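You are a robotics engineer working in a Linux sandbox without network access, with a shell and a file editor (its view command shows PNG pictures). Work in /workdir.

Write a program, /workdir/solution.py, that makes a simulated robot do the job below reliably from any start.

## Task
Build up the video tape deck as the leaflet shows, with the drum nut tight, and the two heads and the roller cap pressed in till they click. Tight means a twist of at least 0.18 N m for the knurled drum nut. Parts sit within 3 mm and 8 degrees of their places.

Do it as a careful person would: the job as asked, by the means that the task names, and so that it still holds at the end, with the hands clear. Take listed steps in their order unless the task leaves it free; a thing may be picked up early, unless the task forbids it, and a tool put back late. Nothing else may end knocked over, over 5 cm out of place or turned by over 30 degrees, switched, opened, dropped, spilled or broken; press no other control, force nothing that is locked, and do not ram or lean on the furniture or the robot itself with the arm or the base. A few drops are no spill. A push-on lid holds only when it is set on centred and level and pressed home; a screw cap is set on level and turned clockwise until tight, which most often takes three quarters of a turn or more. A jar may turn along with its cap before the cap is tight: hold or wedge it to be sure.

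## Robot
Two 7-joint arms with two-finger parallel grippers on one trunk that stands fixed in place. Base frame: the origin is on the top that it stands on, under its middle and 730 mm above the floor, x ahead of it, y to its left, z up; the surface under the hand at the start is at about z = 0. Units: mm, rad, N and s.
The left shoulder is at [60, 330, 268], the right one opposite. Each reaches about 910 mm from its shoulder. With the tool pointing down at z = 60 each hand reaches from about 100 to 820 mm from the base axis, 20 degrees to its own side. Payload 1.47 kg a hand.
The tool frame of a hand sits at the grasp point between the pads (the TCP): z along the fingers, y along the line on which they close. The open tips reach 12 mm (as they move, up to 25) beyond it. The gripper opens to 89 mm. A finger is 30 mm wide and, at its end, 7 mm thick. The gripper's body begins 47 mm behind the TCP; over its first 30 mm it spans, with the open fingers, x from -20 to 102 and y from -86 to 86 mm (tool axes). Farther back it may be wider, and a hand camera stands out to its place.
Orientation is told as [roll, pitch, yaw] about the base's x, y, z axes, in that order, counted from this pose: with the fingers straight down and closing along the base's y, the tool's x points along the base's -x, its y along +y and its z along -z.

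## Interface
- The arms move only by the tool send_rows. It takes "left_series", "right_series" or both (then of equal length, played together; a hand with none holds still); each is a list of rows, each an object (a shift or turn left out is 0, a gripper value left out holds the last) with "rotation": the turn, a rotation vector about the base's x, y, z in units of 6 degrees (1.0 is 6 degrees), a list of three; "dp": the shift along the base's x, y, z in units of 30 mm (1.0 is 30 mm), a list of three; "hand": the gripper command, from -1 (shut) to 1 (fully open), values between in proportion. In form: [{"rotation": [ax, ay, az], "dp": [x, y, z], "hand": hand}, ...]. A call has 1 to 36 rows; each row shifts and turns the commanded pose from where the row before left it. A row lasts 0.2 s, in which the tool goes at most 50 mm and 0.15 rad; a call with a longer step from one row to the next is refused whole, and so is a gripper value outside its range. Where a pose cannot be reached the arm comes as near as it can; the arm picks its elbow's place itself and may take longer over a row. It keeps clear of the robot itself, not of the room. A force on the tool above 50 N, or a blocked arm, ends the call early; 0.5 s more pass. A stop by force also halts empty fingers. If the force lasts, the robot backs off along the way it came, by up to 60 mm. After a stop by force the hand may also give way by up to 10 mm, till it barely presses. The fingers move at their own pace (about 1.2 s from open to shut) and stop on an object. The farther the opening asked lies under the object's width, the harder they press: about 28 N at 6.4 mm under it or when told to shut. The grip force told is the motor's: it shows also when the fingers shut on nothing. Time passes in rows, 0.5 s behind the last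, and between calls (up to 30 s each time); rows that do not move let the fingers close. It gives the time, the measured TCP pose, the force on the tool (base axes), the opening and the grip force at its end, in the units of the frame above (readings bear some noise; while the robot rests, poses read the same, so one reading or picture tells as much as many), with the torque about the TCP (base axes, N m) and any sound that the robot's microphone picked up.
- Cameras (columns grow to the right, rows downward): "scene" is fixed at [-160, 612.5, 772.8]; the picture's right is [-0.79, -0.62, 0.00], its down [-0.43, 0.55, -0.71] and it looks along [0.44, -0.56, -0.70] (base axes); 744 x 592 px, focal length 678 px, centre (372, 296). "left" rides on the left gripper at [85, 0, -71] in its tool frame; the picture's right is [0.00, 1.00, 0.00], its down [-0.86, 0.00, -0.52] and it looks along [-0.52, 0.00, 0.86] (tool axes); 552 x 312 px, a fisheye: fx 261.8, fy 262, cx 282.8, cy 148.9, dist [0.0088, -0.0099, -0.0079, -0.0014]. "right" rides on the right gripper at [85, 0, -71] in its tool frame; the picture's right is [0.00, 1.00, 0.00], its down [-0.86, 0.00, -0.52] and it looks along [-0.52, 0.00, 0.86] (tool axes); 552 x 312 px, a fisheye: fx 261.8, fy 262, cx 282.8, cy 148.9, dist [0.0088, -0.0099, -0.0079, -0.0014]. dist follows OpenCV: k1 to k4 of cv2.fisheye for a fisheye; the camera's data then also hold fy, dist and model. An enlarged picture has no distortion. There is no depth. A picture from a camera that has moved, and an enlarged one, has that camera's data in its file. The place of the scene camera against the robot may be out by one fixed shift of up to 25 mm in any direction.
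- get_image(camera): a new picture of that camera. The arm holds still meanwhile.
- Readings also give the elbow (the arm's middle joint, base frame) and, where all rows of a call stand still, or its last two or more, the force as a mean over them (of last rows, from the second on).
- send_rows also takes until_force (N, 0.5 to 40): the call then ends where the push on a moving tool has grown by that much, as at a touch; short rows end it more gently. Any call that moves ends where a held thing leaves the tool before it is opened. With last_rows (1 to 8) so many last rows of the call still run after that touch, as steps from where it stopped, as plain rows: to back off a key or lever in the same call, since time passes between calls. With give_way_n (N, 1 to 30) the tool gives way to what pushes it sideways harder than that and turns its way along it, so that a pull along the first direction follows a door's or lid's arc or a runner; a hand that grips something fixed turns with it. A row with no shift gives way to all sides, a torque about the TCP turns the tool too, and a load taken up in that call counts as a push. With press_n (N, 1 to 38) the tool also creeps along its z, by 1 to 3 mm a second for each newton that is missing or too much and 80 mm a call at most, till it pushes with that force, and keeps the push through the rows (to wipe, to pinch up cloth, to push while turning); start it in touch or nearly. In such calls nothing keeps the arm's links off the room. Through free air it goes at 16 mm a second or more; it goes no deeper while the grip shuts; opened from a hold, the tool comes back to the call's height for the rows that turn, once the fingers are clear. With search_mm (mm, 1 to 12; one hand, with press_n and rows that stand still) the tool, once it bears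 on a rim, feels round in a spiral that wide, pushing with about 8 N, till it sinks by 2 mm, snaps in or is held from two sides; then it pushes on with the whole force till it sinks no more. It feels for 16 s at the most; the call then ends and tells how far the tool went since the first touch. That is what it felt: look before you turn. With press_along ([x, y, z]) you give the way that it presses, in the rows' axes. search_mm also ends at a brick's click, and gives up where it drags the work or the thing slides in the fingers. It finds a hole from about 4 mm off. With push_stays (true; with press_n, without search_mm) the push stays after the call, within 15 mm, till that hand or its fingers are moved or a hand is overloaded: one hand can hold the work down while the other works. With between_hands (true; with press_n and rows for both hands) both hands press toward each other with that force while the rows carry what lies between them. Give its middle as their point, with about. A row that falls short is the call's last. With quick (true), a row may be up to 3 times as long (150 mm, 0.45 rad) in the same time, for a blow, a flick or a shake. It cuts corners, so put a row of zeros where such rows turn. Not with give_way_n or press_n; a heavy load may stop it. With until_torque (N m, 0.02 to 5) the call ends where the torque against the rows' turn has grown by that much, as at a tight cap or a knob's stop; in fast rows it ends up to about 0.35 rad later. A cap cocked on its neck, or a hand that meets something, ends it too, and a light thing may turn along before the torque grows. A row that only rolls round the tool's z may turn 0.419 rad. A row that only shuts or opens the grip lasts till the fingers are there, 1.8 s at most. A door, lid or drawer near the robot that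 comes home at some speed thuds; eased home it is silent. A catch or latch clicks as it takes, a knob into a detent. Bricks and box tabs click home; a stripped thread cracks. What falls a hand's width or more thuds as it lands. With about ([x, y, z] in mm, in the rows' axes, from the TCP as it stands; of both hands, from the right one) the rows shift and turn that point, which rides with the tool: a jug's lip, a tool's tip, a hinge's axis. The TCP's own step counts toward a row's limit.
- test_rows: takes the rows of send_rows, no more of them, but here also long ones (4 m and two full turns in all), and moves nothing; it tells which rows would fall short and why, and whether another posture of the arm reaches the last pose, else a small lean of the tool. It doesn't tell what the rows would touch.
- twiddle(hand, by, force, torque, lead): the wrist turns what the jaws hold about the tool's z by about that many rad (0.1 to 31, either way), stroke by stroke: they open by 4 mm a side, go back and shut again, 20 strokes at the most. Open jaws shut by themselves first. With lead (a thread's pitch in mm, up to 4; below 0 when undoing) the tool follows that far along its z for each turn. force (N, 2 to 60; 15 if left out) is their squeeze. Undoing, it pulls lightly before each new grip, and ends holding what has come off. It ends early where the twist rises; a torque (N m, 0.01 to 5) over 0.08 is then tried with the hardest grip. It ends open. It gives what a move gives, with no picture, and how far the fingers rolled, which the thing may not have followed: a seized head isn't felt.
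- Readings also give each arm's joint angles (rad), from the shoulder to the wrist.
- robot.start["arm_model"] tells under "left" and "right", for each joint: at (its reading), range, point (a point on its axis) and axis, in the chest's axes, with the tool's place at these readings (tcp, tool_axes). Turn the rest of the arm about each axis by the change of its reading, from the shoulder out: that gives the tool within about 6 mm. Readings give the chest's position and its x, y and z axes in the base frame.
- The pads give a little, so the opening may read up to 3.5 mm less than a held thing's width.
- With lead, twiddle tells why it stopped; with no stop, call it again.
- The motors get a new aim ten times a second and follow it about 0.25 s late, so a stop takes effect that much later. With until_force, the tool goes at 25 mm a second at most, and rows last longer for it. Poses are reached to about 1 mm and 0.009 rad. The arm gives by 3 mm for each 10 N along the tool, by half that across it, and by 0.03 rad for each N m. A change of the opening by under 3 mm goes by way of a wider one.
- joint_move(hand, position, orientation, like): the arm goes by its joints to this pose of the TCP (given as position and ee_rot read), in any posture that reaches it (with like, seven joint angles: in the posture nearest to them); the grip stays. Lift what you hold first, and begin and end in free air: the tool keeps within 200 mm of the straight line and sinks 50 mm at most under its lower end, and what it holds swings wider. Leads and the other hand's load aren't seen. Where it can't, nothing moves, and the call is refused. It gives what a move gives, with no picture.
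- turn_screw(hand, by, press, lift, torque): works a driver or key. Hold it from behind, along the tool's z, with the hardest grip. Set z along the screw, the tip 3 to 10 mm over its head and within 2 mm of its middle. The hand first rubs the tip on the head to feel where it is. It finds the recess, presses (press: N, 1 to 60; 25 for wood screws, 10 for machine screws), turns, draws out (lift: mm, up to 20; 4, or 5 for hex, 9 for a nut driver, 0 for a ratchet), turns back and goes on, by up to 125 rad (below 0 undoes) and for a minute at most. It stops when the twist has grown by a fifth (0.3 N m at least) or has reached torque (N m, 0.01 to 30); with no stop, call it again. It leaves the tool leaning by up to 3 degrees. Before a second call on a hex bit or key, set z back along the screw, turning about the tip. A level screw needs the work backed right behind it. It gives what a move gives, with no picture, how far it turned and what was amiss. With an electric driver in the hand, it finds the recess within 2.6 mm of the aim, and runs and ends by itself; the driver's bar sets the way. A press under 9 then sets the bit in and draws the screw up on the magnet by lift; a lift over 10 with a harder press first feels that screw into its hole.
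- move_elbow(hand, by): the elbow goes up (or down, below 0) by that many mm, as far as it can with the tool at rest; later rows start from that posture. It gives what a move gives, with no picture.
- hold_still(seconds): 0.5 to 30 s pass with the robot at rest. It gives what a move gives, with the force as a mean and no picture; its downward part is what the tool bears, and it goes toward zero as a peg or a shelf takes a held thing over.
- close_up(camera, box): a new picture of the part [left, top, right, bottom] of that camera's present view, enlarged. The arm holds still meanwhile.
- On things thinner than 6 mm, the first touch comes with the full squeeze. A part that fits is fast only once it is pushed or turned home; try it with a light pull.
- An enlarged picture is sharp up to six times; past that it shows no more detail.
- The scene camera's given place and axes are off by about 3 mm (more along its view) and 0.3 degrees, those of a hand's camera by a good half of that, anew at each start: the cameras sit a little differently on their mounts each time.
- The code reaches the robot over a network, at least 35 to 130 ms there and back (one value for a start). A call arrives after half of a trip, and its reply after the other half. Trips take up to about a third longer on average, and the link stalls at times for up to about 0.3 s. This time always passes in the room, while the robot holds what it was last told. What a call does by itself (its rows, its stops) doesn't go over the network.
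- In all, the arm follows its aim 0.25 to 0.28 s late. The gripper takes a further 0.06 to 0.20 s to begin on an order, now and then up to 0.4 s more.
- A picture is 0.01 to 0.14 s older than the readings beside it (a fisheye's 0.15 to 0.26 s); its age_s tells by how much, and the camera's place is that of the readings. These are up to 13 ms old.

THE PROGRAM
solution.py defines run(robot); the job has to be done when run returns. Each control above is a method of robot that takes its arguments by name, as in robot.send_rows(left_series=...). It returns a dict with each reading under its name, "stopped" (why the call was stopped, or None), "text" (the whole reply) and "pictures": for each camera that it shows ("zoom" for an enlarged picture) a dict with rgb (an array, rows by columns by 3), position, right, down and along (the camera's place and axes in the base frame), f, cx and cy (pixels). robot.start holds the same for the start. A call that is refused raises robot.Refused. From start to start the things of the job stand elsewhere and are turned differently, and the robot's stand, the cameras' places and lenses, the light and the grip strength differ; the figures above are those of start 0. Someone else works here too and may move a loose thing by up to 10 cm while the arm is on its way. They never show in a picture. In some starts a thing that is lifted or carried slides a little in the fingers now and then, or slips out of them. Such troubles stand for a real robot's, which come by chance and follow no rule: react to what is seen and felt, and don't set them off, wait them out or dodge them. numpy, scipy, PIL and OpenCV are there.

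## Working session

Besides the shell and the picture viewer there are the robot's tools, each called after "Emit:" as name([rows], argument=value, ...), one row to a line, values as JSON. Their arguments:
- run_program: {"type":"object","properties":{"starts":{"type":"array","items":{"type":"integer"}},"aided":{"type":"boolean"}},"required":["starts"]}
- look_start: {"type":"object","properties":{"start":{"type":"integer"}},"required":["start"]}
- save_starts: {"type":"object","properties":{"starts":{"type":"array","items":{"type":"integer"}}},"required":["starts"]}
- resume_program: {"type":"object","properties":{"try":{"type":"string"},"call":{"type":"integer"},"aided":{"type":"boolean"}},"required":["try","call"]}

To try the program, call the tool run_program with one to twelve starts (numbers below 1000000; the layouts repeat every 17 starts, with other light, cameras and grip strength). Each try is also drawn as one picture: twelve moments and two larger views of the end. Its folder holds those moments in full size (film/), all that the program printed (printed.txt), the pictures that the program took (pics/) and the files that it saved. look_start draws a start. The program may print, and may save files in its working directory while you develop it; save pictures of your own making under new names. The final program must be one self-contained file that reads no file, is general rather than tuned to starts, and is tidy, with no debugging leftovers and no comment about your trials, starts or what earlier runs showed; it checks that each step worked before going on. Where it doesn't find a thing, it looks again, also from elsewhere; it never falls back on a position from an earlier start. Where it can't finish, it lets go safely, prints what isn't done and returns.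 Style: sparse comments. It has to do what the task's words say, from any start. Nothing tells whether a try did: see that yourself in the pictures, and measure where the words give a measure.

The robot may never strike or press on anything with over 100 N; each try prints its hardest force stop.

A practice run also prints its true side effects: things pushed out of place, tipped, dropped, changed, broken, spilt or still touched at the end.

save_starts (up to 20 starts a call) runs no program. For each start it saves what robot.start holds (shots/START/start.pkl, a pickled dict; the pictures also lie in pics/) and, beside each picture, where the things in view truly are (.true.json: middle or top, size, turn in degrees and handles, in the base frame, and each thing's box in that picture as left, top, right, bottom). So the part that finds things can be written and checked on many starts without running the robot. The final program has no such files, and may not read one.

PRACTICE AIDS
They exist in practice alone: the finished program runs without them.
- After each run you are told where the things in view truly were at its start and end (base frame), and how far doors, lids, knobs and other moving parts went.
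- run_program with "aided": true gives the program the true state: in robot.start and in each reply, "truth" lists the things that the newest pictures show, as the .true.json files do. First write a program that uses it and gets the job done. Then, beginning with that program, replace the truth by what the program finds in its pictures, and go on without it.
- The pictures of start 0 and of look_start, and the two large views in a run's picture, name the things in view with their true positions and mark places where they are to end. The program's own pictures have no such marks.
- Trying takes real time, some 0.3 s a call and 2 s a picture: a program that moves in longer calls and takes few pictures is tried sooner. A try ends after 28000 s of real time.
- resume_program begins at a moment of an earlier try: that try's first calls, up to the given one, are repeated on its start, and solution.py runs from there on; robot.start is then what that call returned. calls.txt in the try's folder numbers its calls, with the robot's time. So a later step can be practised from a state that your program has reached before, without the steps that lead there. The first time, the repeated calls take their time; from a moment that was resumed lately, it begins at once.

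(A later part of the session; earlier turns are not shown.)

```bash
cd /workdir; for d in runs/01[789]_*; do awk -v d=$d '/>> place drum nut/{f=1} />> screw/{f=0} />> (search|inspect)/{f=0} f&&/^   in /{print d, $0}' $d/log.txt; done | cut -c1-120; echo; grep -n -A40 ">> place drum nut" runs/019_start99/log.txt | cut -c1-260 | head -70
```

```text
runs/018_start52    in (0, 0) height 7.5 of 9.0 [-0.06  0.04]
runs/018_start54    in (0, 0) height 7.4 of 9.0 [-0.16  0.44]
runs/018_start64    in (0, 0) height 7.6 of 9.0 [0.54 0.04]
runs/018_start66    in (0, 0) height 7.4 of 9.0 [-0.13  0.11]
runs/018_start68    in (0, 0) height 7.9 of 9.0 [-0.24 -0.26]
runs/018_start68    in (0, 0) height 7.8 of 9.0 [-0.12  0.08]
runs/018_start72    in (0, 0) height 7.7 of 9.0 [-0.02  0.11]
runs/018_start76    in (0, 0) height 7.0 of 9.0 [0.16 0.41]
runs/019_start101    in (0, 0) height 7.5 of 9.0 [-0.22 -0.15]
runs/019_start74    in (0, 0) height 7.2 of 9.0 [ 0.1  -0.16]
runs/019_start87    in (0, 0) height 7.7 of 9.0 [-0.54  0.01]
runs/019_start90    in (0, 0) height 7.7 of 9.0 [ 0.44 -0.07]
runs/019_start92    in (0, 0) height 7.8 of 9.0 [ 0.35 -0.23]
runs/019_start92    in (0, 0) height 8.4 of 9.0 [-0.18 -0.08]
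runs/019_start92    in (0.8, 0) height 8.5 of 9.0 [-0.38  0.62]
runs/019_start92    in (-0.8, 0) height 7.3 of 9.0 [-0.01 -0.05]
runs/019_start94    in (0, 0) height 7.9 of 9.0 [-0.    0.05]
runs/019_start94    in (0, 0) height 8.1 of 9.0 [0.27 0.45]
runs/019_start94    in (0.8, 0) height 7.1 of 9.0 [0.1  1.13]
runs/019_start95    in (0, 0) height 7.9 of 9.0 [0.08 0.31]
runs/019_start95    in (0, 0) height 7.8 of 9.0 [0.1  0.28]
runs/019_start95    in (0, 0) height 7.6 of 9.0 [0.29 0.09]
runs/019_start96    in (0, 0) height 7.6 of 9.0 [-0.28  0.29]
runs/019_start97    in (0, 0) height 7.7 of 9.0 [-0.03  0.14]
runs/019_start99    in (0, 0) height 7.8 of 9.0 [ 0.13 -0.02]

422:>> place drum nut
423-  #375 742s joint_move hand=left position=[377.33, -22.79, 143.86] -> [377.3, -23.4, 144.1] F[0.3, -0.3, -0.4] M[0.0, -0.01, 0.0] w25.3 g28 
424-  #377 p066 left
425-   held [-0.0, -0.5, 0.1] [[-0.0, -0.4, 0.1]] [0.63 0.51 0.5  0.21 0.21 0.22 0.2  0.06]
426-   deck [-0.31, 0.05, 0.0, 0.0, 0.0, -0.13] 0.65 727 [-0.33, 0.05, 0.0, 0.0, 0.0, -0.15] 0.65
427-  #378 745s send_rows left_series=5 until_force=5 -> [377.7, -21.7, 120.4] F[-0.3, -0.4, -0.4] M[0.0, 0.01, 0.0] w25.3 g28 
428-  #380 p067 left
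429-   held [-0.0, 0.1, 0.1] [[-0.0, 0.1, 0.1]] [0.56 0.45 0.44 0.22 0.22 0.21 0.17 0.14]
430-   deck [0.01, -0.14, 0.0, 0.0, 0.0, -0.04] 0.65 545 [0.01, -0.14, 0.0, 0.0, 0.0, -0.04] 0.65
431-  #381 748s send_rows left_series=1 -> [377.5, -22.0, 117.6] F[0.0, -0.4, 0.0] M[0.02, -0.01, 0.0] w25.3 g28 
432-  #382 748s send_rows left_series=1 -> [377.6, -22.1, 117.6] F[0.3, -0.1, -0.3] M[0.01, 0.03, 0.0] w25.3 g28 
433-  #383 751s send_rows left_series=11 press_n=3 press_along=[0, 0, -1] -> [377.5, -22.6, 113.3] F[-0.1, 1.4, 3.4] M[-0.01, -0.03, 0.01] w25.3 g28 
434-   in (0, 0) height 7.8 of 9.0 [ 0.13 -0.02]
435-  #384 752s send_rows left_series=1 -> [377.5, -22.6, 113.3] F[-0.2, -0.9, -1.2] M[-0.07, -0.02, 0.0] w25.3 g28 
436-  #385 753s send_rows left_series=2 until_force=5 -> [377.5, -22.5, 113.4] F[0.0, -0.2, -0.7] M[-0.01, 0.01, 0.0] w25.3 g28 stopped in row 2 (left hand): the force on the tool changed by as much as was asked; the commanded pose now lies on the row's line, 
437-PRINT drum nut: the hand met something
438->> back_off
439-  #387 757s send_rows left_series=7 until_force=12 -> [377.3, -22.8, 113.2] F[0.7, -0.8, -0.5] M[-0.07, 0.06, -0.01] w25.3 g28 stopped in row 3 (left hand): the force on the tool changed by as much as was asked; the commanded pose now lies on the row's lin
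440-  #388 758s send_rows left_series=7 until_force=12 -> [377.3, -22.5, 112.5] F[0.7, -0.7, -1.3] M[-0.01, -0.02, -0.03] w25.3 g28 stopped in row 3 (left hand): the force on the tool changed by as much as was asked; the commanded pose now lies on the row's li
441-  #389 759s send_rows left_series=2 -> [377.8, -21.6, 113.3] F[0.6, 0.5, -0.2] M[0.02, 0.01, 0.01] w34.7 g0 
442-  #390 761s send_rows left_series=4 until_force=12 -> [378.4, -22.9, 130.2] F[0.1, 0.0, 0.1] M[-0.01, -0.04, 0.04] w34.7 g0 
443->> inspect drum nut
444-  #391 763s joint_move hand=left position=[322.16, -22.83, 217.52] -> [322.5, -22.6, 217.4] F[0.3, 0.7, -0.8] M[-0.01, -0.03, 0.01] w34.7 g0 
445-  #393 p068 left
446-   pin 1 1 [364.99 -10.84  43.7 ] lean 28 share 0.05 edges 0.00
447->> search drum nut
448-  #394 766s joint_move hand=left position=[326.71, 22.17, 311.33] -> [326.5, 22.7, 311.5] F[0.2, 0.5, -0.6] M[0.01, 0.0, -0.04] w34.7 g0 
449-  #396 p069 left
450-  #397 770s joint_move hand=left position=[493.04, -120.32, 436.95] -> [493.4, -120.0, 436.7] F[-0.3, -0.4, 0.3] M[0.0, 0.0, -0.01] w34.7 g0 
451-  #398 772s joint_move hand=left position=[376.99, -17.55, 311.31] -> [376.8, -17.9, 311.1] F[0.2, 0.1, 0.6] M[0.01, -0.04, 0.02] w34.7 g0 
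452-  #400 p070 left
453->> inspect drum nut
454-  #401 780s joint_move hand=left position=[327.21, 28.0, 153.88] -> [326.7, 28.1, 153.4] F[0.7, 0.7, 0.3] M[-0.01, 0.01, 0.0] w34.7 g0 
455-  #403 p071 left
456-   pin 1 1 [229.99  39.92  12.26] lean 98 share 0.09 edges 0.19
457->> search drum nut
458->> inspect drum nut
459-  #404 786s joint_move hand=left position=[294.6, -18.65, 173.0] -> [294.3, -18.7, 172.8] F[0.7, -0.1, -0.6] M[0.02, -0.01, 0.0] w34.7 g0 
460-  #406 p072 left
461-   pin 1 1 [241.14   4.42  47.87] lean 85 share 0.09 edges 0.28
462->> search drum nutawk: fatal: cannot open file `runs/017_start52/log.txt' for reading: No such file or directory
```

```bash
cd /workdir; grep -A32 ">> place drum nut" runs/019_start95/log.txt | cut -c1-230 | tail -22;  grep -A22 ">> screw" runs/019_start92/log.txt | cut -c1-200
```

```text
  #312 540s send_rows left_series=11 press_n=3 press_along=[0, 0, -1] -> [465.0, 6.9, 110.9] F[-0.8, -0.2, 2.8] M[0.06, 0.06, 0.01] w27.1 g28 
   in (0, 0) height 7.6 of 9.0 [0.29 0.09]
>> screw drum nut
  #313 541s send_rows left_series=1 -> [465.0, 6.9, 110.9] F[-0.3, -0.1, 2.5] M[0.02, 0.02, -0.05] w27.1 g28 
  #314 547s send_rows left_series=29 until_torque=0.1 -> [464.9, 7.4, 110.5] F[-0.5, 2.2, 0.0] M[0.08, -0.03, 0.04] w27.1 g28 
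  #315 549s send_rows left_series=2 -> [465.1, 6.4, 109.5] F[-0.1, 0.2, -1.6] M[-0.03, 0.02, -0.05] w33.3 g0 
  #316 552s send_rows left_series=15 -> [465.0, 7.6, 109.9] F[0.0, 0.0, 0.4] M[-0.05, 0.0, 0.03] w33.3 g0 
  #317 553s send_rows left_series=1 -> [465.0, 7.4, 110.1] F[-0.5, -0.4, 0.3] M[-0.02, 0.01, 0.02] w33.3 g0 
  #318 554s send_rows left_series=2 -> [465.2, 7.1, 111.0] F[-0.1, -0.9, -0.2] M[-0.01, -0.02, -0.01] w26.6 g28 
  #319 561s send_rows left_series=29 until_torque=0.1 -> [465.3, 7.1, 110.6] F[0.6, 2.6, 0.6] M[0.0, 0.05, 0.02] w26.6 g28 
  #320 562s send_rows left_series=2 -> [465.1, 6.8, 110.5] F[-0.3, -0.8, 0.2] M[-0.02, -0.01, 0.0] w33.8 g0 
  #321 566s send_rows left_series=15 -> [464.7, 6.9, 110.0] F[-0.7, -0.1, -0.5] M[0.01, -0.02, 0.0] w33.8 g0 
  #322 566s send_rows left_series=1 -> [464.9, 7.1, 110.2] F[0.4, -0.3, -0.4] M[0.0, 0.01, 0.01] w33.8 g0 
  #323 568s send_rows left_series=2 -> [464.7, 7.1, 110.2] F[-1.8, -0.2, 0.1] M[0.02, -0.01, 0.04] w26.8 g28 
  #324 575s send_rows left_series=29 until_torque=0.1 -> [464.6, 7.7, 109.7] F[-0.2, 0.2, -2.0] M[-0.02, -0.05, 0.0] w26.8 g28 
  #325 577s send_rows left_series=2 -> [465.2, 7.1, 110.4] F[-0.1, 0.3, 0.6] M[-0.02, -0.03, -0.02] w34.0 g0 
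  #326 581s send_rows left_series=15 -> [465.3, 6.6, 110.0] F[0.7, -0.5, -0.3] M[-0.03, -0.01, 0.0] w34.0 g0 
  #327 581s send_rows left_series=1 -> [465.3, 6.5, 110.2] F[-0.3, -0.6, 0.7] M[0.02, -0.01, 0.01] w34.0 g0 
  #328 583s send_rows left_series=2 -> [464.8, 6.7, 110.3] F[-1.5, 1.9, 0.4] M[0.0, 0.03, 0.05] w26.2 g28 
  #329 589s send_rows left_series=29 until_torque=0.1 -> [464.8, 7.8, 109.9] F[-0.4, 0.8, 0.7] M[0.05, -0.03, -0.01] w26.2 g28 
  #330 590s send_rows left_series=2 -> [464.8, 7.8, 109.9] F[-0.3, 0.0, 0.7] M[-0.01, -0.04, 0.0] w34.5 g0 
  #331 594s send_rows left_series=15 -> [465.0, 7.5, 110.2] F[-0.6, 0.7, -0.1] M[-0.04, -0.04, -0.03] w34.5 g0 
>> screw drum nut
  #257 454s send_rows left_series=1 -> [207.4, 19.9, 114.1] F[-0.1, 0.6, 0.9] M[0.04, 0.02, 0.02] w25.3 g28 
  #258 461s send_rows left_series=29 until_torque=0.1 -> [207.3, 19.8, 113.7] F[1.1, 3.1, 1.0] M[-0.02, -0.01, 0.07] w25.3 g28 
  #259 462s send_rows left_series=2 -> [207.3, 18.6, 113.7] F[0.0, -0.5, 0.6] M[-0.01, -0.01, -0.01] w34.0 g0 
  #260 466s send_rows left_series=15 -> [207.5, 18.2, 113.9] F[-0.2, -1.0, 0.7] M[0.02, -0.01, -0.01] w34.0 g0 
  #261 466s send_rows left_series=1 -> [206.9, 19.4, 113.7] F[0.7, 0.6, 0.1] M[0.02, 0.01, -0.01] w34.0 g0 
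  #262 467s send_rows left_series=1 -> [206.8, 19.4, 113.7] F[0.4, -1.1, -0.1] M[-0.02, -0.04, 0.0] w34.0 g0 
  #263 468s send_rows left_series=1 -> [206.9, 19.4, 113.7] F[-0.1, -0.2, -0.5] M[0.07, -0.01, -0.01] w34.0 g0 
  #264 469s send_rows left_series=2 -> [207.5, 19.4, 113.9] F[3.1, 0.9, 0.7] M[0.01, -0.07, 0.01] w26.6 g28 
  #265 476s send_rows left_series=29 until_torque=0.1 -> [207.3, 19.7, 113.5] F[-0.5, 0.0, 0.6] M[-0.02, -0.01, 0.03] w26.6 g28 
  #266 477s send_rows left_series=2 -> [207.3, 19.7, 113.4] F[-0.5, 0.6, -0.2] M[-0.01, 0.0, -0.02] w34.4 g0 
  #267 481s send_rows left_series=15 -> [207.1, 19.2, 113.6] F[0.0, -0.5, 0.7] M[-0.01, -0.01, 0.02] w34.4 g0 
  #268 481s send_rows left_series=1 -> [207.2, 19.3, 113.6] F[0.5, 0.2, 1.3] M[0.04, -0.01, 0.0] w34.4 g0 
  #269 483s send_rows left_series=2 -> [207.5, 19.4, 113.7] F[1.6, 0.4, 0.9] M[0.0, -0.01, -0.04] w26.8 g28 
  #270 490s send_rows left_series=29 until_torque=0.1 -> [207.4, 19.8, 113.4] F[0.9, -1.4, -3.1] M[-0.05, -0.02, 0.0] w26.8 g28 
  #271 492s send_rows left_series=2 -> [207.3, 19.7, 114.1] F[0.5, 0.5, 0.2] M[-0.02, -0.01, 0.0] w33.5 g0 
  #272 495s send_rows left_series=15 -> [206.8, 19.2, 114.3] F[0.9, 0.7, 0.0] M[0.05, 0.03, 0.0] w33.5 g0 
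  #273 496s send_rows left_series=1 -> [206.9, 18.9, 113.9] F[-0.1, -0.6, 0.2] M[0.05, 0.01, -0.01] w33.5 g0 
  #274 497s send_rows left_series=1 -> [206.8, 19.3, 113.0] F[-0.3, -0.3, -0.5] M[-0.03, -0.02, 0.0] w33.5 g0 
  #275 498s send_rows left_series=1 -> [207.2, 20.5, 113.0] F[0.0, 0.6, 0.0] M[-0.01, 0.01, -0.01] w33.5 g0 
  #276 499s send_rows left_series=2 -> [207.5, 20.2, 113.1] F[-0.8, -1.2, 2.2] M[-0.01, -0.01, 0.02] w26.7 g28 
  #277 506s send_rows left_series=29 until_torque=0.1 -> [208.0, 19.6, 112.8] F[1.3, -3.0, -2.7] M[-0.01, -0.03, -0.02] w26.7 g28 
  #278 509s send_rows left_series=2 -> [207.8, 19.9, 111.5] F[0.1, -0.3, -1.0] M[-0.01, -0.02, 0.04] w34.3 g0 
```

```bash
cd /workdir; cat src/f_room.py; sed -n 1,265p src/b_shape.py
```

```text
# ---------------------------------------------------------------- the room

CELL = 3.
PLAN_X, PLAN_Y = np.meshgrid(np.arange(-120, 800, CELL), np.arange(-620, 620, CELL))
BOARD_TOP, SHELF_TOP = 9., 400.
BOARD = Shape(blocks=[((-110, -150, BOARD_TOP - .8), (110, 150, BOARD_TOP), 'wood')], gap=5)


def mat_colour(views):
    """The mat's colour to this camera; it is the bluest large thing on the table."""
    rgb = np.vstack([cv2.blur(view.rgb, (3, 3))[::4, ::4].reshape(-1, 3) for view in views]).astype(float)
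    warmth = np.log((rgb[:, 0] + 8) / (rgb[:, 2] + 8))
    return np.median(rgb[warmth < np.percentile(warmth, 10) + .1], 0)


def plan(views, paint, z):
    """A map of the table at height z: the mean of what paint gives for the views that show each place."""
    points = np.dstack([PLAN_X, PLAN_Y, 0 * PLAN_X + z])
    total, count = 0 * PLAN_X, 0 * PLAN_X
    for view in views:
        pixels = view.project(points)
        total += sample(paint(view) * view.clear(), pixels)
        count += sample(view.clear(), pixels)
    return total / np.maximum(count, 1)


def best_rectangle(values, half, yaws, rim=10):
    """The pose of the rectangle that holds high values and has low ones round it, and their mean inside."""
    reach = int(np.hypot(*half) / CELL + 2 * rim / CELL)
    x, y = np.mgrid[-reach:reach + 1, -reach:reach + 1][::-1] * CELL
    found = []
    for yaw in yaws:
        out = np.maximum(abs(x * np.cos(yaw) + y * np.sin(yaw)) - half[0], abs(y * np.cos(yaw) - x * np.sin(yaw)) - half[1])
        inside = np.clip(.5 - out / CELL, 0, 1)
        score = cv2.filter2D(values.astype(np.float32), -1, 2 * inside - (out < rim), borderType=cv2.BORDER_CONSTANT)
        at = np.unravel_index(score.argmax(), score.shape)
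        found.append((score[at] / inside.sum(), pose((PLAN_X[at], PLAN_Y[at], 0), rot_z(yaw))))
    return max(found, key=lambda f: f[0])


def level(T):
    return pose([*T[:2, 3], 0], rot_z(heading(T)))


def fit_flat(shape, T, views, reaches=(5, 4, 3, 2, 1.5, 1, .7, .5, .4), slack=20):
    return level(fit(shape, T, views, [slack, slack, .01, 1e-4, 1e-4, slack / 150], reaches))


def support(shape, T, views):
    """The share of the shape's edges that these views bear out."""
    shares, counts = np.array([edge_support(shape, T, view) for view in views]).T
    return shares @ counts / max(counts.sum(), 1)


class Room:
    """The walls, the leaflet, the boards and the deck; until they are seen, the room is taken to be narrow."""

    def __init__(self):
        self.left, self.right, self.back = 450., -490., -100.
        self.leaflet, self.leaflet_half = pose((500, -30, 0)), 300.
        self.boards, self.deck, self.assembly = [], None, deck_shape(True)

    def measure(self, views):
        mat = plan(views, lambda view: 2 * view.likeness('mat') - 1, 0)
        rows = PLAN_Y[(mat > .5).sum(1) > 50, 0]
        if not len(rows) or np.ptp(rows) < 800:
            raise Trouble('the mat is not seen')
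        self.right, self.left, self.back = rows.min() - 28, rows.max() + 30, PLAN_X[0, (mat > .5).sum(0) > 30].min()
        paper = plan(views, lambda view: 1 - 2 * view.ground(), 0) * (PLAN_X > 430)
        score, T = best_rectangle(paper, (20, 212), np.arange(-10, 11) * DEG, 16)
        if score > .5:
            y = np.arange(-330, 331, CELL)
            cells = (apply(T, np.c_[0 * y, y, 0 * y])[:, :2] - [PLAN_X[0, 0], PLAN_Y[0, 0]]) / CELL
            bare = y[sample(cv2.blur(paper, (5, 3)), cells[None])[0] < 0]
            self.leaflet = T @ pose((-20, 0, 0))
            self.leaflet_half = max(217, -bare[bare < 0].max(initial=-330), bare[bare > 0].min(initial=330))

    def find_boards(self, views):
        wood = plan(views, lambda view: view.likeness('wood') - view.likeness('mat'), BOARD_TOP)
        self.boards = []
        for side in (PLAN_Y > 0) & (PLAN_Y < self.left - 30), (PLAN_Y < 0) & (PLAN_Y > self.right + 28):
            score, T = best_rectangle(wood * side, (110, 150), np.arange(0, 180, 2) * DEG)
            if score > .5:
                self.boards.append(fit_flat(BOARD, T, views))

    def find_deck(self, views):
        plate = plan(views, lambda view: .7 * view.likeness('plate') + .3 - 1.3 * view.ground(), PLATE)
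        _, T = best_rectangle(plate * (PLAN_X < self.leaflet[0, 3] + 10), (133, 98), np.arange(0, 180, 2) * DEG)
        starts = [T, T @ pose(R=rot_z(np.pi))] + ([] if self.deck is None else [self.deck])
        poses = [fit_flat(self.assembly, T, views) for T in starts]
        shares = [support(self.assembly, T, views) for T in poses]
        if max(shares) < .22:
            raise Trouble('the deck is not seen')
        self.deck = poses[np.argmax(shares)]

    def levels(self, point, reach):
        """The heights of what a thing within reach of this point may rest on."""
        found, covered = [], False
        for T, half, top in [(board, (110, 150), BOARD_TOP) for board in self.boards] + [(self.deck, (131, 96), PLATE)]:
            out = (abs(apply(inverse(T), point)[:2]) - half).max()
            found += [top] * bool(out < reach)
            covered |= out < -reach
        return sorted(set(found + [0.] * (not covered)))

    def solids(self, floor=0., round_bases=84.):
        """The room and the robot's trunk; the robot keeps its hands well off the bases of its arms."""
        solids, big = Solids(), 2000
        solids.add_box((-big, -big, -100), (big, big, floor))
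        solids.add_box((-big, -big, 0), (big, self.right, big))
        solids.add_box((-big, self.left, 0), (big, big, SHELF_TOP))
        solids.add_box((self.leaflet[0, 3] + 205, -big, 0), (big, big, big))
        solids.add_box((-big, -big, 0), (-205, big, big))
        solids.add_box((-70, -35, 0), (92, 35, 115))
        solids.add_box((-300, -40, 0), (25, 40, 1200))
        solids.add_cylinder(0, 0, 55, 60)
        for y in (-330, 330):
            solids.add_cylinder(60, y, 64, 25)
            solids.add_cylinder(60, y, round_bases, 90)
            solids.add_cylinder(60, y, round_bases - 12, 165)
        for front, top in ((-2, 70), (20, 135), (44, 200), (66, 268)):
            solids.add_box((front, -self.leaflet_half, 0), (195, self.leaflet_half, top), self.leaflet)
        return solids
# ---------------------------------------------------------------- shapes and pictures

CAMERA_ON_TOOL = pose([85, 0, -71], np.array([[0, -.856, -.517], [1, 0, 0], [0, -.517, .856]]))
COLOURS = {  # log ratios to the mat: warmth, spread; greenness, its rise with warmth, spread; brightness, spread
    'mat': (0, .05, 0, .04, .02, -.15, .45), 'wood': (.76, .055, .06, .14, .02, 0, .45),
    'plate': (.57, .06, .1, .41, .014, .3, .35), 'brass': (1.2, .2, .26, .28, .028, 0, .6),
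    'yellow': (1.62, .2, .5, .45, .022, 0, .35), 'amber': (1.65, .25, .07, .05, .035, -.1, .45),
    'orange': (1.48, .28, -.17, .08, .03, -.25, .45), 'red': (1.05, .24, -.32, -.23, .06, -.2, .6),
    'green': (.18, .1, .46, -1.5, .13, -.2, .5), 'blue': (-.52, .17, -.05, -.11, .03, -.35, .4),
    'black': (.38, .08, .01, .04, .03, -.95, .28), 'grey': (.31, .045, .02, .17, .018, .05, .32),
    'ivory': (.45, .08, .05, .14, .018, .3, .36), 'steel': (.36, .05, .02, .18, .02, .35, .35),
    'mirror': (.38, .07, .02, .1, .02, .25, .5)}
SHINY = 'plate', 'brass', 'amber', 'steel', 'mirror'


def tip_reach(width):
    """How far the fingertips reach beyond the TCP at this opening."""
    return np.interp(width, [0, 20, 40, 60, 75, 89], [25, 25, 23.5, 20.5, 17, 12])


def circle(radius, count):
    a = (np.arange(count) + .5) * 2 * np.pi / count
    return radius * np.stack([np.cos(a), np.sin(a), 0 * a], 1)


class Shape:
    """A thing made of upright cylinders (x, y, r, z0, z1, colour), blocks (low, high, colour) and drawn lines."""

    def __init__(self, rounds=(), blocks=(), gap=1.5, bevel=0.):
        self.rounds = np.array([r[:5] for r in rounds], float).reshape(-1, 5)
        self.blocks = np.array([b[:2] for b in blocks], float).reshape(-1, 2, 3)
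        self.colours = np.array([r[5] for r in rounds] + [b[2] for b in blocks])
        self.gap, self.bevel = gap, bevel
        edges = []
        for x, y, r, z0, z1 in self.rounds:
            ring = circle(1, max(12, int(2 * np.pi * r / gap)))
            for z in (z0, z1) if z1 - z0 > .9 else (z1 if z1 > 0 else z0,):
                edges.append((ring * r + [x, y, z], np.cross(UP, ring), 0 * ring))
        for low, high in self.blocks:
            solid = (high - low).min() > .9
            for k in np.flatnonzero(high - low > .9):
                along, count = np.eye(3)[k], int((high - low)[k] / gap) + 1
                for corner in np.array([c for c in np.ndindex(2, 2, 2) if not c[k] and not (c * (high - low < .9)).any()]):
                    steps = np.linspace(.5 + solid * bevel, (high - low)[k] - .5 - solid * bevel, count)[:, None]
                    outward = solid * (2 * corner - 1) * (1 - along)
                    edges.append((np.where(corner, high, low) + steps * along, along + 0 * steps, outward + 0 * steps))
        self.points, self.tangents, self.outward = (np.vstack(e) for e in zip(*edges))

    def cast(self, eye, rays):
        """For each ray from eye: the multiple of it at which it meets the shape, and which piece it meets."""
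        rays = np.where(abs(rays) < 1e-9, 1e-9, rays)[:, None]
        x, y, r, z0, z1 = self.rounds.T
        a = rays[..., 0] ** 2 + rays[..., 1] ** 2
        b = (rays[..., 0] * (x - eye[0]) + rays[..., 1] * (y - eye[1])) / a
        square = b * b - ((x - eye[0]) ** 2 + (y - eye[1]) ** 2 - r * r) / a
        root = np.where(square > 0, np.sqrt(abs(square)), -1)
        t0, t1 = (z0 - eye[2]) / rays[..., 2], (z1 - eye[2]) / rays[..., 2]
        s0, s1 = (self.blocks[:, 0] - eye) / rays, (self.blocks[:, 1] - eye) / rays
        enter = np.c_[np.maximum(b - root, np.minimum(t0, t1)), np.minimum(s0, s1).max(-1)]
        leave = np.c_[np.minimum(b + root, np.maximum(t0, t1)), np.maximum(s0, s1).min(-1)]
        enter[(leave < enter) | (enter < 0)] = np.inf
        return enter.min(1), enter.argmin(1)

    def hides(self, eye, points):
        rays = points - eye
        return self.cast(eye, rays)[0] < 1 - .35 / np.linalg.norm(rays, axis=1)

    def edges(self, eye):
        """Points and directions of the edges and outlines that show from eye."""
        points, tangents = [self.points], [self.tangents]
        for x, y, r, z0, z1 in self.rounds:
            away = np.hypot(eye[0] - x, eye[1] - y)
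            count = int((z1 - z0) * away / np.hypot(away, eye[2] - z0) / self.gap + .3)
            if away > r and count:
                for a in np.arctan2(eye[1] - y, eye[0] - x) + np.array([-1, 1]) * np.arccos(r / away):
                    z = z0 + (z1 - z0) * (np.arange(count) + .5) / count
                    points.append(np.c_[0 * z + x + (r + .01) * np.cos(a), 0 * z + y + (r + .01) * np.sin(a), z])
                    tangents.append(np.tile(UP, (count, 1)))
        points, tangents = np.vstack(points), np.vstack(tangents)
        aside = np.cross(tangents, unit(points - eye))
        shown = ~self.hides(eye, points) & (np.linalg.norm(aside, axis=1) > .3)
        if self.bevel:
            facing = (unit(aside) * self.outward).sum(1, keepdims=True)
            crest = np.where(abs(facing) > 1, unit(aside) * np.sign(facing), unit(self.outward))
            points = points + self.bevel * (crest - self.outward)
        return points[shown], tangents[shown]


def finger_shape(width):
    tip, half = tip_reach(width), width / 2
    blocks = []
    for s in (-1, 1):
        for inner, outer, wide, z0, z1 in ((-.5, 9, 16.5, tip - 12, tip + 1.5), (-.5, 16, 17, tip - 62, tip - 8)):
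            y0, y1 = sorted((s * (half + inner), s * (half + outer)))
            blocks.append(((-wide, y0, z0), (wide, y1, z1), 'black'))
    return Shape(blocks=blocks + [((-24, -half - 45, -110), (24, half + 45, tip - 50), 'black')], gap=1e3)


def behind_balls(eye, points, centres, radii):
    rays, centres = points - eye, centres - eye
    length = np.linalg.norm(rays, axis=1, keepdims=True)
    along = np.clip(rays @ centres.T / length, 0, length)
    return ((centres ** 2).sum(1) - 2 * along * (rays @ centres.T / length) + along ** 2 < radii ** 2).any(1)


class View:
    """An enlarged picture of a hand's camera."""

    def __init__(self, picture, tool, width, mount, arms, mat):
        self.rgb = np.asarray(picture['rgb'])
        self.f, self.centre = picture['f'], np.array([picture['cx'], picture['cy']]) - .5
        self.tool, self.T = tool, tool @ CAMERA_ON_TOOL @ mount
        self.covers, self.arms = [(finger_shape(width), tool)], arms
        self.tone = cv2.GaussianBlur(np.log(self.rgb.astype(np.float32) + 25), (0, 0), .9)
        self.mat, self.maps = mat, {}

    @property
    def eye(self):
        return self.T[:3, 3]

    def project(self, points):
        v = (points - self.eye) @ self.T[:3, :3]
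        return self.centre + self.f * v[..., :2] / np.maximum(v[..., 2:], 1e-3)

    def rays(self, pixels):
        v = (pixels - self.centre) / self.f
        return np.concatenate([v, np.ones_like(v[..., :1])], -1) @ self.T[:3, :3].T

    def on_level(self, pixels, z):
        rays = self.rays(np.asarray(pixels, float))
        return self.eye + rays * (z - self.eye[2]) / np.minimum(rays[..., 2:], -1e-3)

    def pixel_size(self, point):
        return max((point - self.eye) @ self.T[:3, 2], 1) / self.f

    def shows(self, points, border=3):
        pixels = self.project(points)
        shown = ((pixels > border) & (pixels < np.array(self.rgb.shape[1::-1]) - 1 - border)).all(-1)
        shown[shown] = ~behind_balls(self.eye, points[shown], *self.arms)
        for shape, T in self.covers:
            back = inverse(T)
            shown[shown] = ~shape.hides(apply(back, self.eye), apply(back, points[shown]))
        return shown

    def clear(self):
        """1 where the table shows, 0 behind the robot and at the picture's border."""
        if 'clear' not in self.maps:
            high, wide = self.rgb.shape[:2]
            shown = self.shows(self.on_level(np.dstack(np.mgrid[1.5:high:4, 1.5:wide:4][::-1]), 10))
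            self.maps['clear'] = cv2.resize(shown.astype(np.float32), (wide, high))
        return self.maps['clear']

    def likeness(self, colour):
        """How well each pixel answers to a named colour, from 0 to 1."""
        smooth = cv2.GaussianBlur(self.rgb.astype(np.float32), (0, 0), .8)
        r, g, b = cv2.split(np.log((smooth + 8) / np.float32(self.mat + 8)))
        warm, warm_by, green, rise, green_by, bright, bright_by = COLOURS[colour]
        away = (((r - b - warm) / warm_by) ** 2 + ((g - (r + b) / 2 - green - rise * (r - b - warm)) / green_by) ** 2
                + (((r + g + b) / 3 - bright) / bright_by) ** 2) / 8
        glare = np.clip((smooth[..., 0] - 215) / 40, 0, .8) * (colour in SHINY)
        return np.maximum(1 / (1 + away * away * away), glare)

    def ground(self):
        if 'ground' not in self.maps:
            self.maps['ground'] = np.maximum(self.likeness('mat'), self.likeness('wood'))
        return self.maps['ground']

    def odds(self, colour):
        """From -1 to 1: how much each pixel speaks for a thing of this colour rather than the ground."""
        if colour not in self.maps:
            for old in [name for name in self.maps if name in COLOURS][:-2]:
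                del self.maps[old]
            odds = (1.3 * self.likeness(colour) - .3) * (1 - self.ground()) - self.ground()
            self.maps[colour] = np.maximum(odds, -.1 if colour in ('steel', 'mirror') else -1) * self.clear()
        return self.maps[colour]

    def grain(self):
        """Strength and doubled angle of the edges at a scale of about a millimetre."""
        if 'grain' not in self.maps:
            scale = max(.6 / self.pixel_size(self.on_level(np.array(self.rgb.shape[1::-1]) / 2, 0)), .7)
            smooth = cv2.GaussianBlur(self.tone, (0, 0), scale) * scale
            x, y = np.gradient(smooth, axis=(1, 0))
            weight = self.clear() / ((x * x + y * y).sum(2) + .004)
            self.maps['grain'] = np.dstack([(x * x - y * y).sum(2) * weight, 2 * (x * y).sum(2) * weight])
        return self.maps['grain']

    def edges(self, shape, T):
        """The shape's edge points and their directions, in its own axes, that this picture shows."""
        points, tangents = shape.edges(apply(inverse(T), self.eye))
        shown = self.shows(apply(T, points))
        return points[shown], tangents[shown]

    def profiles(self, points, tangents, steps):
        """Each edge's normal in the picture, and the contrast found at these steps (pixels) along it."""
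        pixels = self.project(points)
        along = unit(self.project(points + .1 * tangents) - pixels)
        normals = along[:, ::-1] * [1, -1]
        at = pixels[:, None] + steps[:, None] * normals[:, None]
        across = sample(self.tone, at + normals[:, None]) - sample(self.tone, at - normals[:, None])
        beside = sample(self.tone, at + along[:, None]) - sample(self.tone, at - along[:, None])
        return normals, np.maximum(np.sqrt((across ** 2).mean(-1)) - 1.2 * np.sqrt((beside ** 2).mean(-1)), 0)

    def nearest_edges(self, points, tangents, reach):
        """Normals, offsets (pixels) and weights of the picture's edges that best answer to these."""
        step = max(.5, reach / 10)
        steps = np.arange(-int(2 * reach / step) - 2, int(2 * reach / step) + 3) * step
        normals, contrast = self.profiles(points, tangents, steps)
        before, here, after = contrast[:, :-2], contrast[:, 1:-1], contrast[:, 2:]
        offsets = steps[1:-1] + step * .5 * (after - before) / np.maximum(2 * here - before - after, 1e-6)
        worth = (here >= before) & (here > after)
        worth = worth * here ** 2 / (here ** 2 + .07 ** 2) * np.exp(-.5 * np.minimum((offsets / reach) ** 2, 50))
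        best = np.arange(len(points)), worth.argmax(1)
        return normals, np.where(worth[best] > 0, offsets[best], 0), worth[best]

    def pull(self, points, normals):
        """How each point's offset along its normal changes as the point shifts."""
        v = (points - self.eye) @ self.T[:3, :3]
        return np.c_[normals, -(normals * v[:, :2]).sum(1) / v[:, 2]] * (self.f / v[:, 2:]) @ self.T[:3, :3].T


def sample(image, pixels):
    grid = np.ascontiguousarray(pixels, np.float32)
    return cv2.remap(image, grid, None, cv2.INTER_LINEAR, borderMode=cv2.BORDER_REPLICATE)


def nudge(T, step):
    return pose(T[:3, 3] + step[:3], turn(step[3:6]) @ T[:3, :3])


def edge_equations(shape, T, view, edges, reach):
    """Weighted rows that tie a small motion of the shape to the edges in the picture."""
    points, tangents = apply(T, edges[0]), edges[1] @ T[:3, :3].T
    size = view.pixel_size(T[:3, 3])
    normals, offsets, worth = view.nearest_edges(points, tangents, max(reach / size, 1.))
    pull = view.pull(points, normals)
    weights = np.sqrt(worth) * size / np.hypot(.6 * reach + .3, 2 * size)
    return np.c_[pull, np.cross(points - T[:3, 3], pull)] * weights[:, None], offsets * weights, points


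def fit(shape, T, views, slack, reaches=(2.5, 2, 1.5, 1.1, .8, .6, .45, .3, .3), axes=np.eye(3)):
    """The pose near T at which the shape's edges lie on those in the views; slack holds it to T along axes."""
    start, both = T, np.kron(np.eye(2), axes.T) / np.array(slack, float)[:, None]
    for count, reach in enumerate(reaches):
        if count % 3 == 0:
            edges = [view.edges(shape, T) for view in views]
        rows, sides = [both], [both @ np.r_[start[:3, 3] - T[:3, 3], turn_vector(start[:3, :3] @ T[:3, :3].T)]]
        for view, shown in zip(views, edges):
            if len(shown[0]):
                a, b, _ = edge_equations(shape, T, view, shown, reach)
                rows.append(a)
                sides.append(b)
        a = np.vstack(rows)
        T = nudge(T, np.linalg.solve(a.T @ a, a.T @ np.concatenate(sides)))
    return T


def edge_support(shape, T, view):
    """The share of the shape's edges that the picture bears out, and how many it could show."""
    points, tangents = view.edges(shape, T)
    if len(points) < 8:
        return 0., len(points)
    reach = max(.4 / view.pixel_size(T[:3, 3]), 1.)
    return view.nearest_edges(apply(T, points), tangents @ T[:3, :3].T, reach)[2].mean(), len(points)
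```

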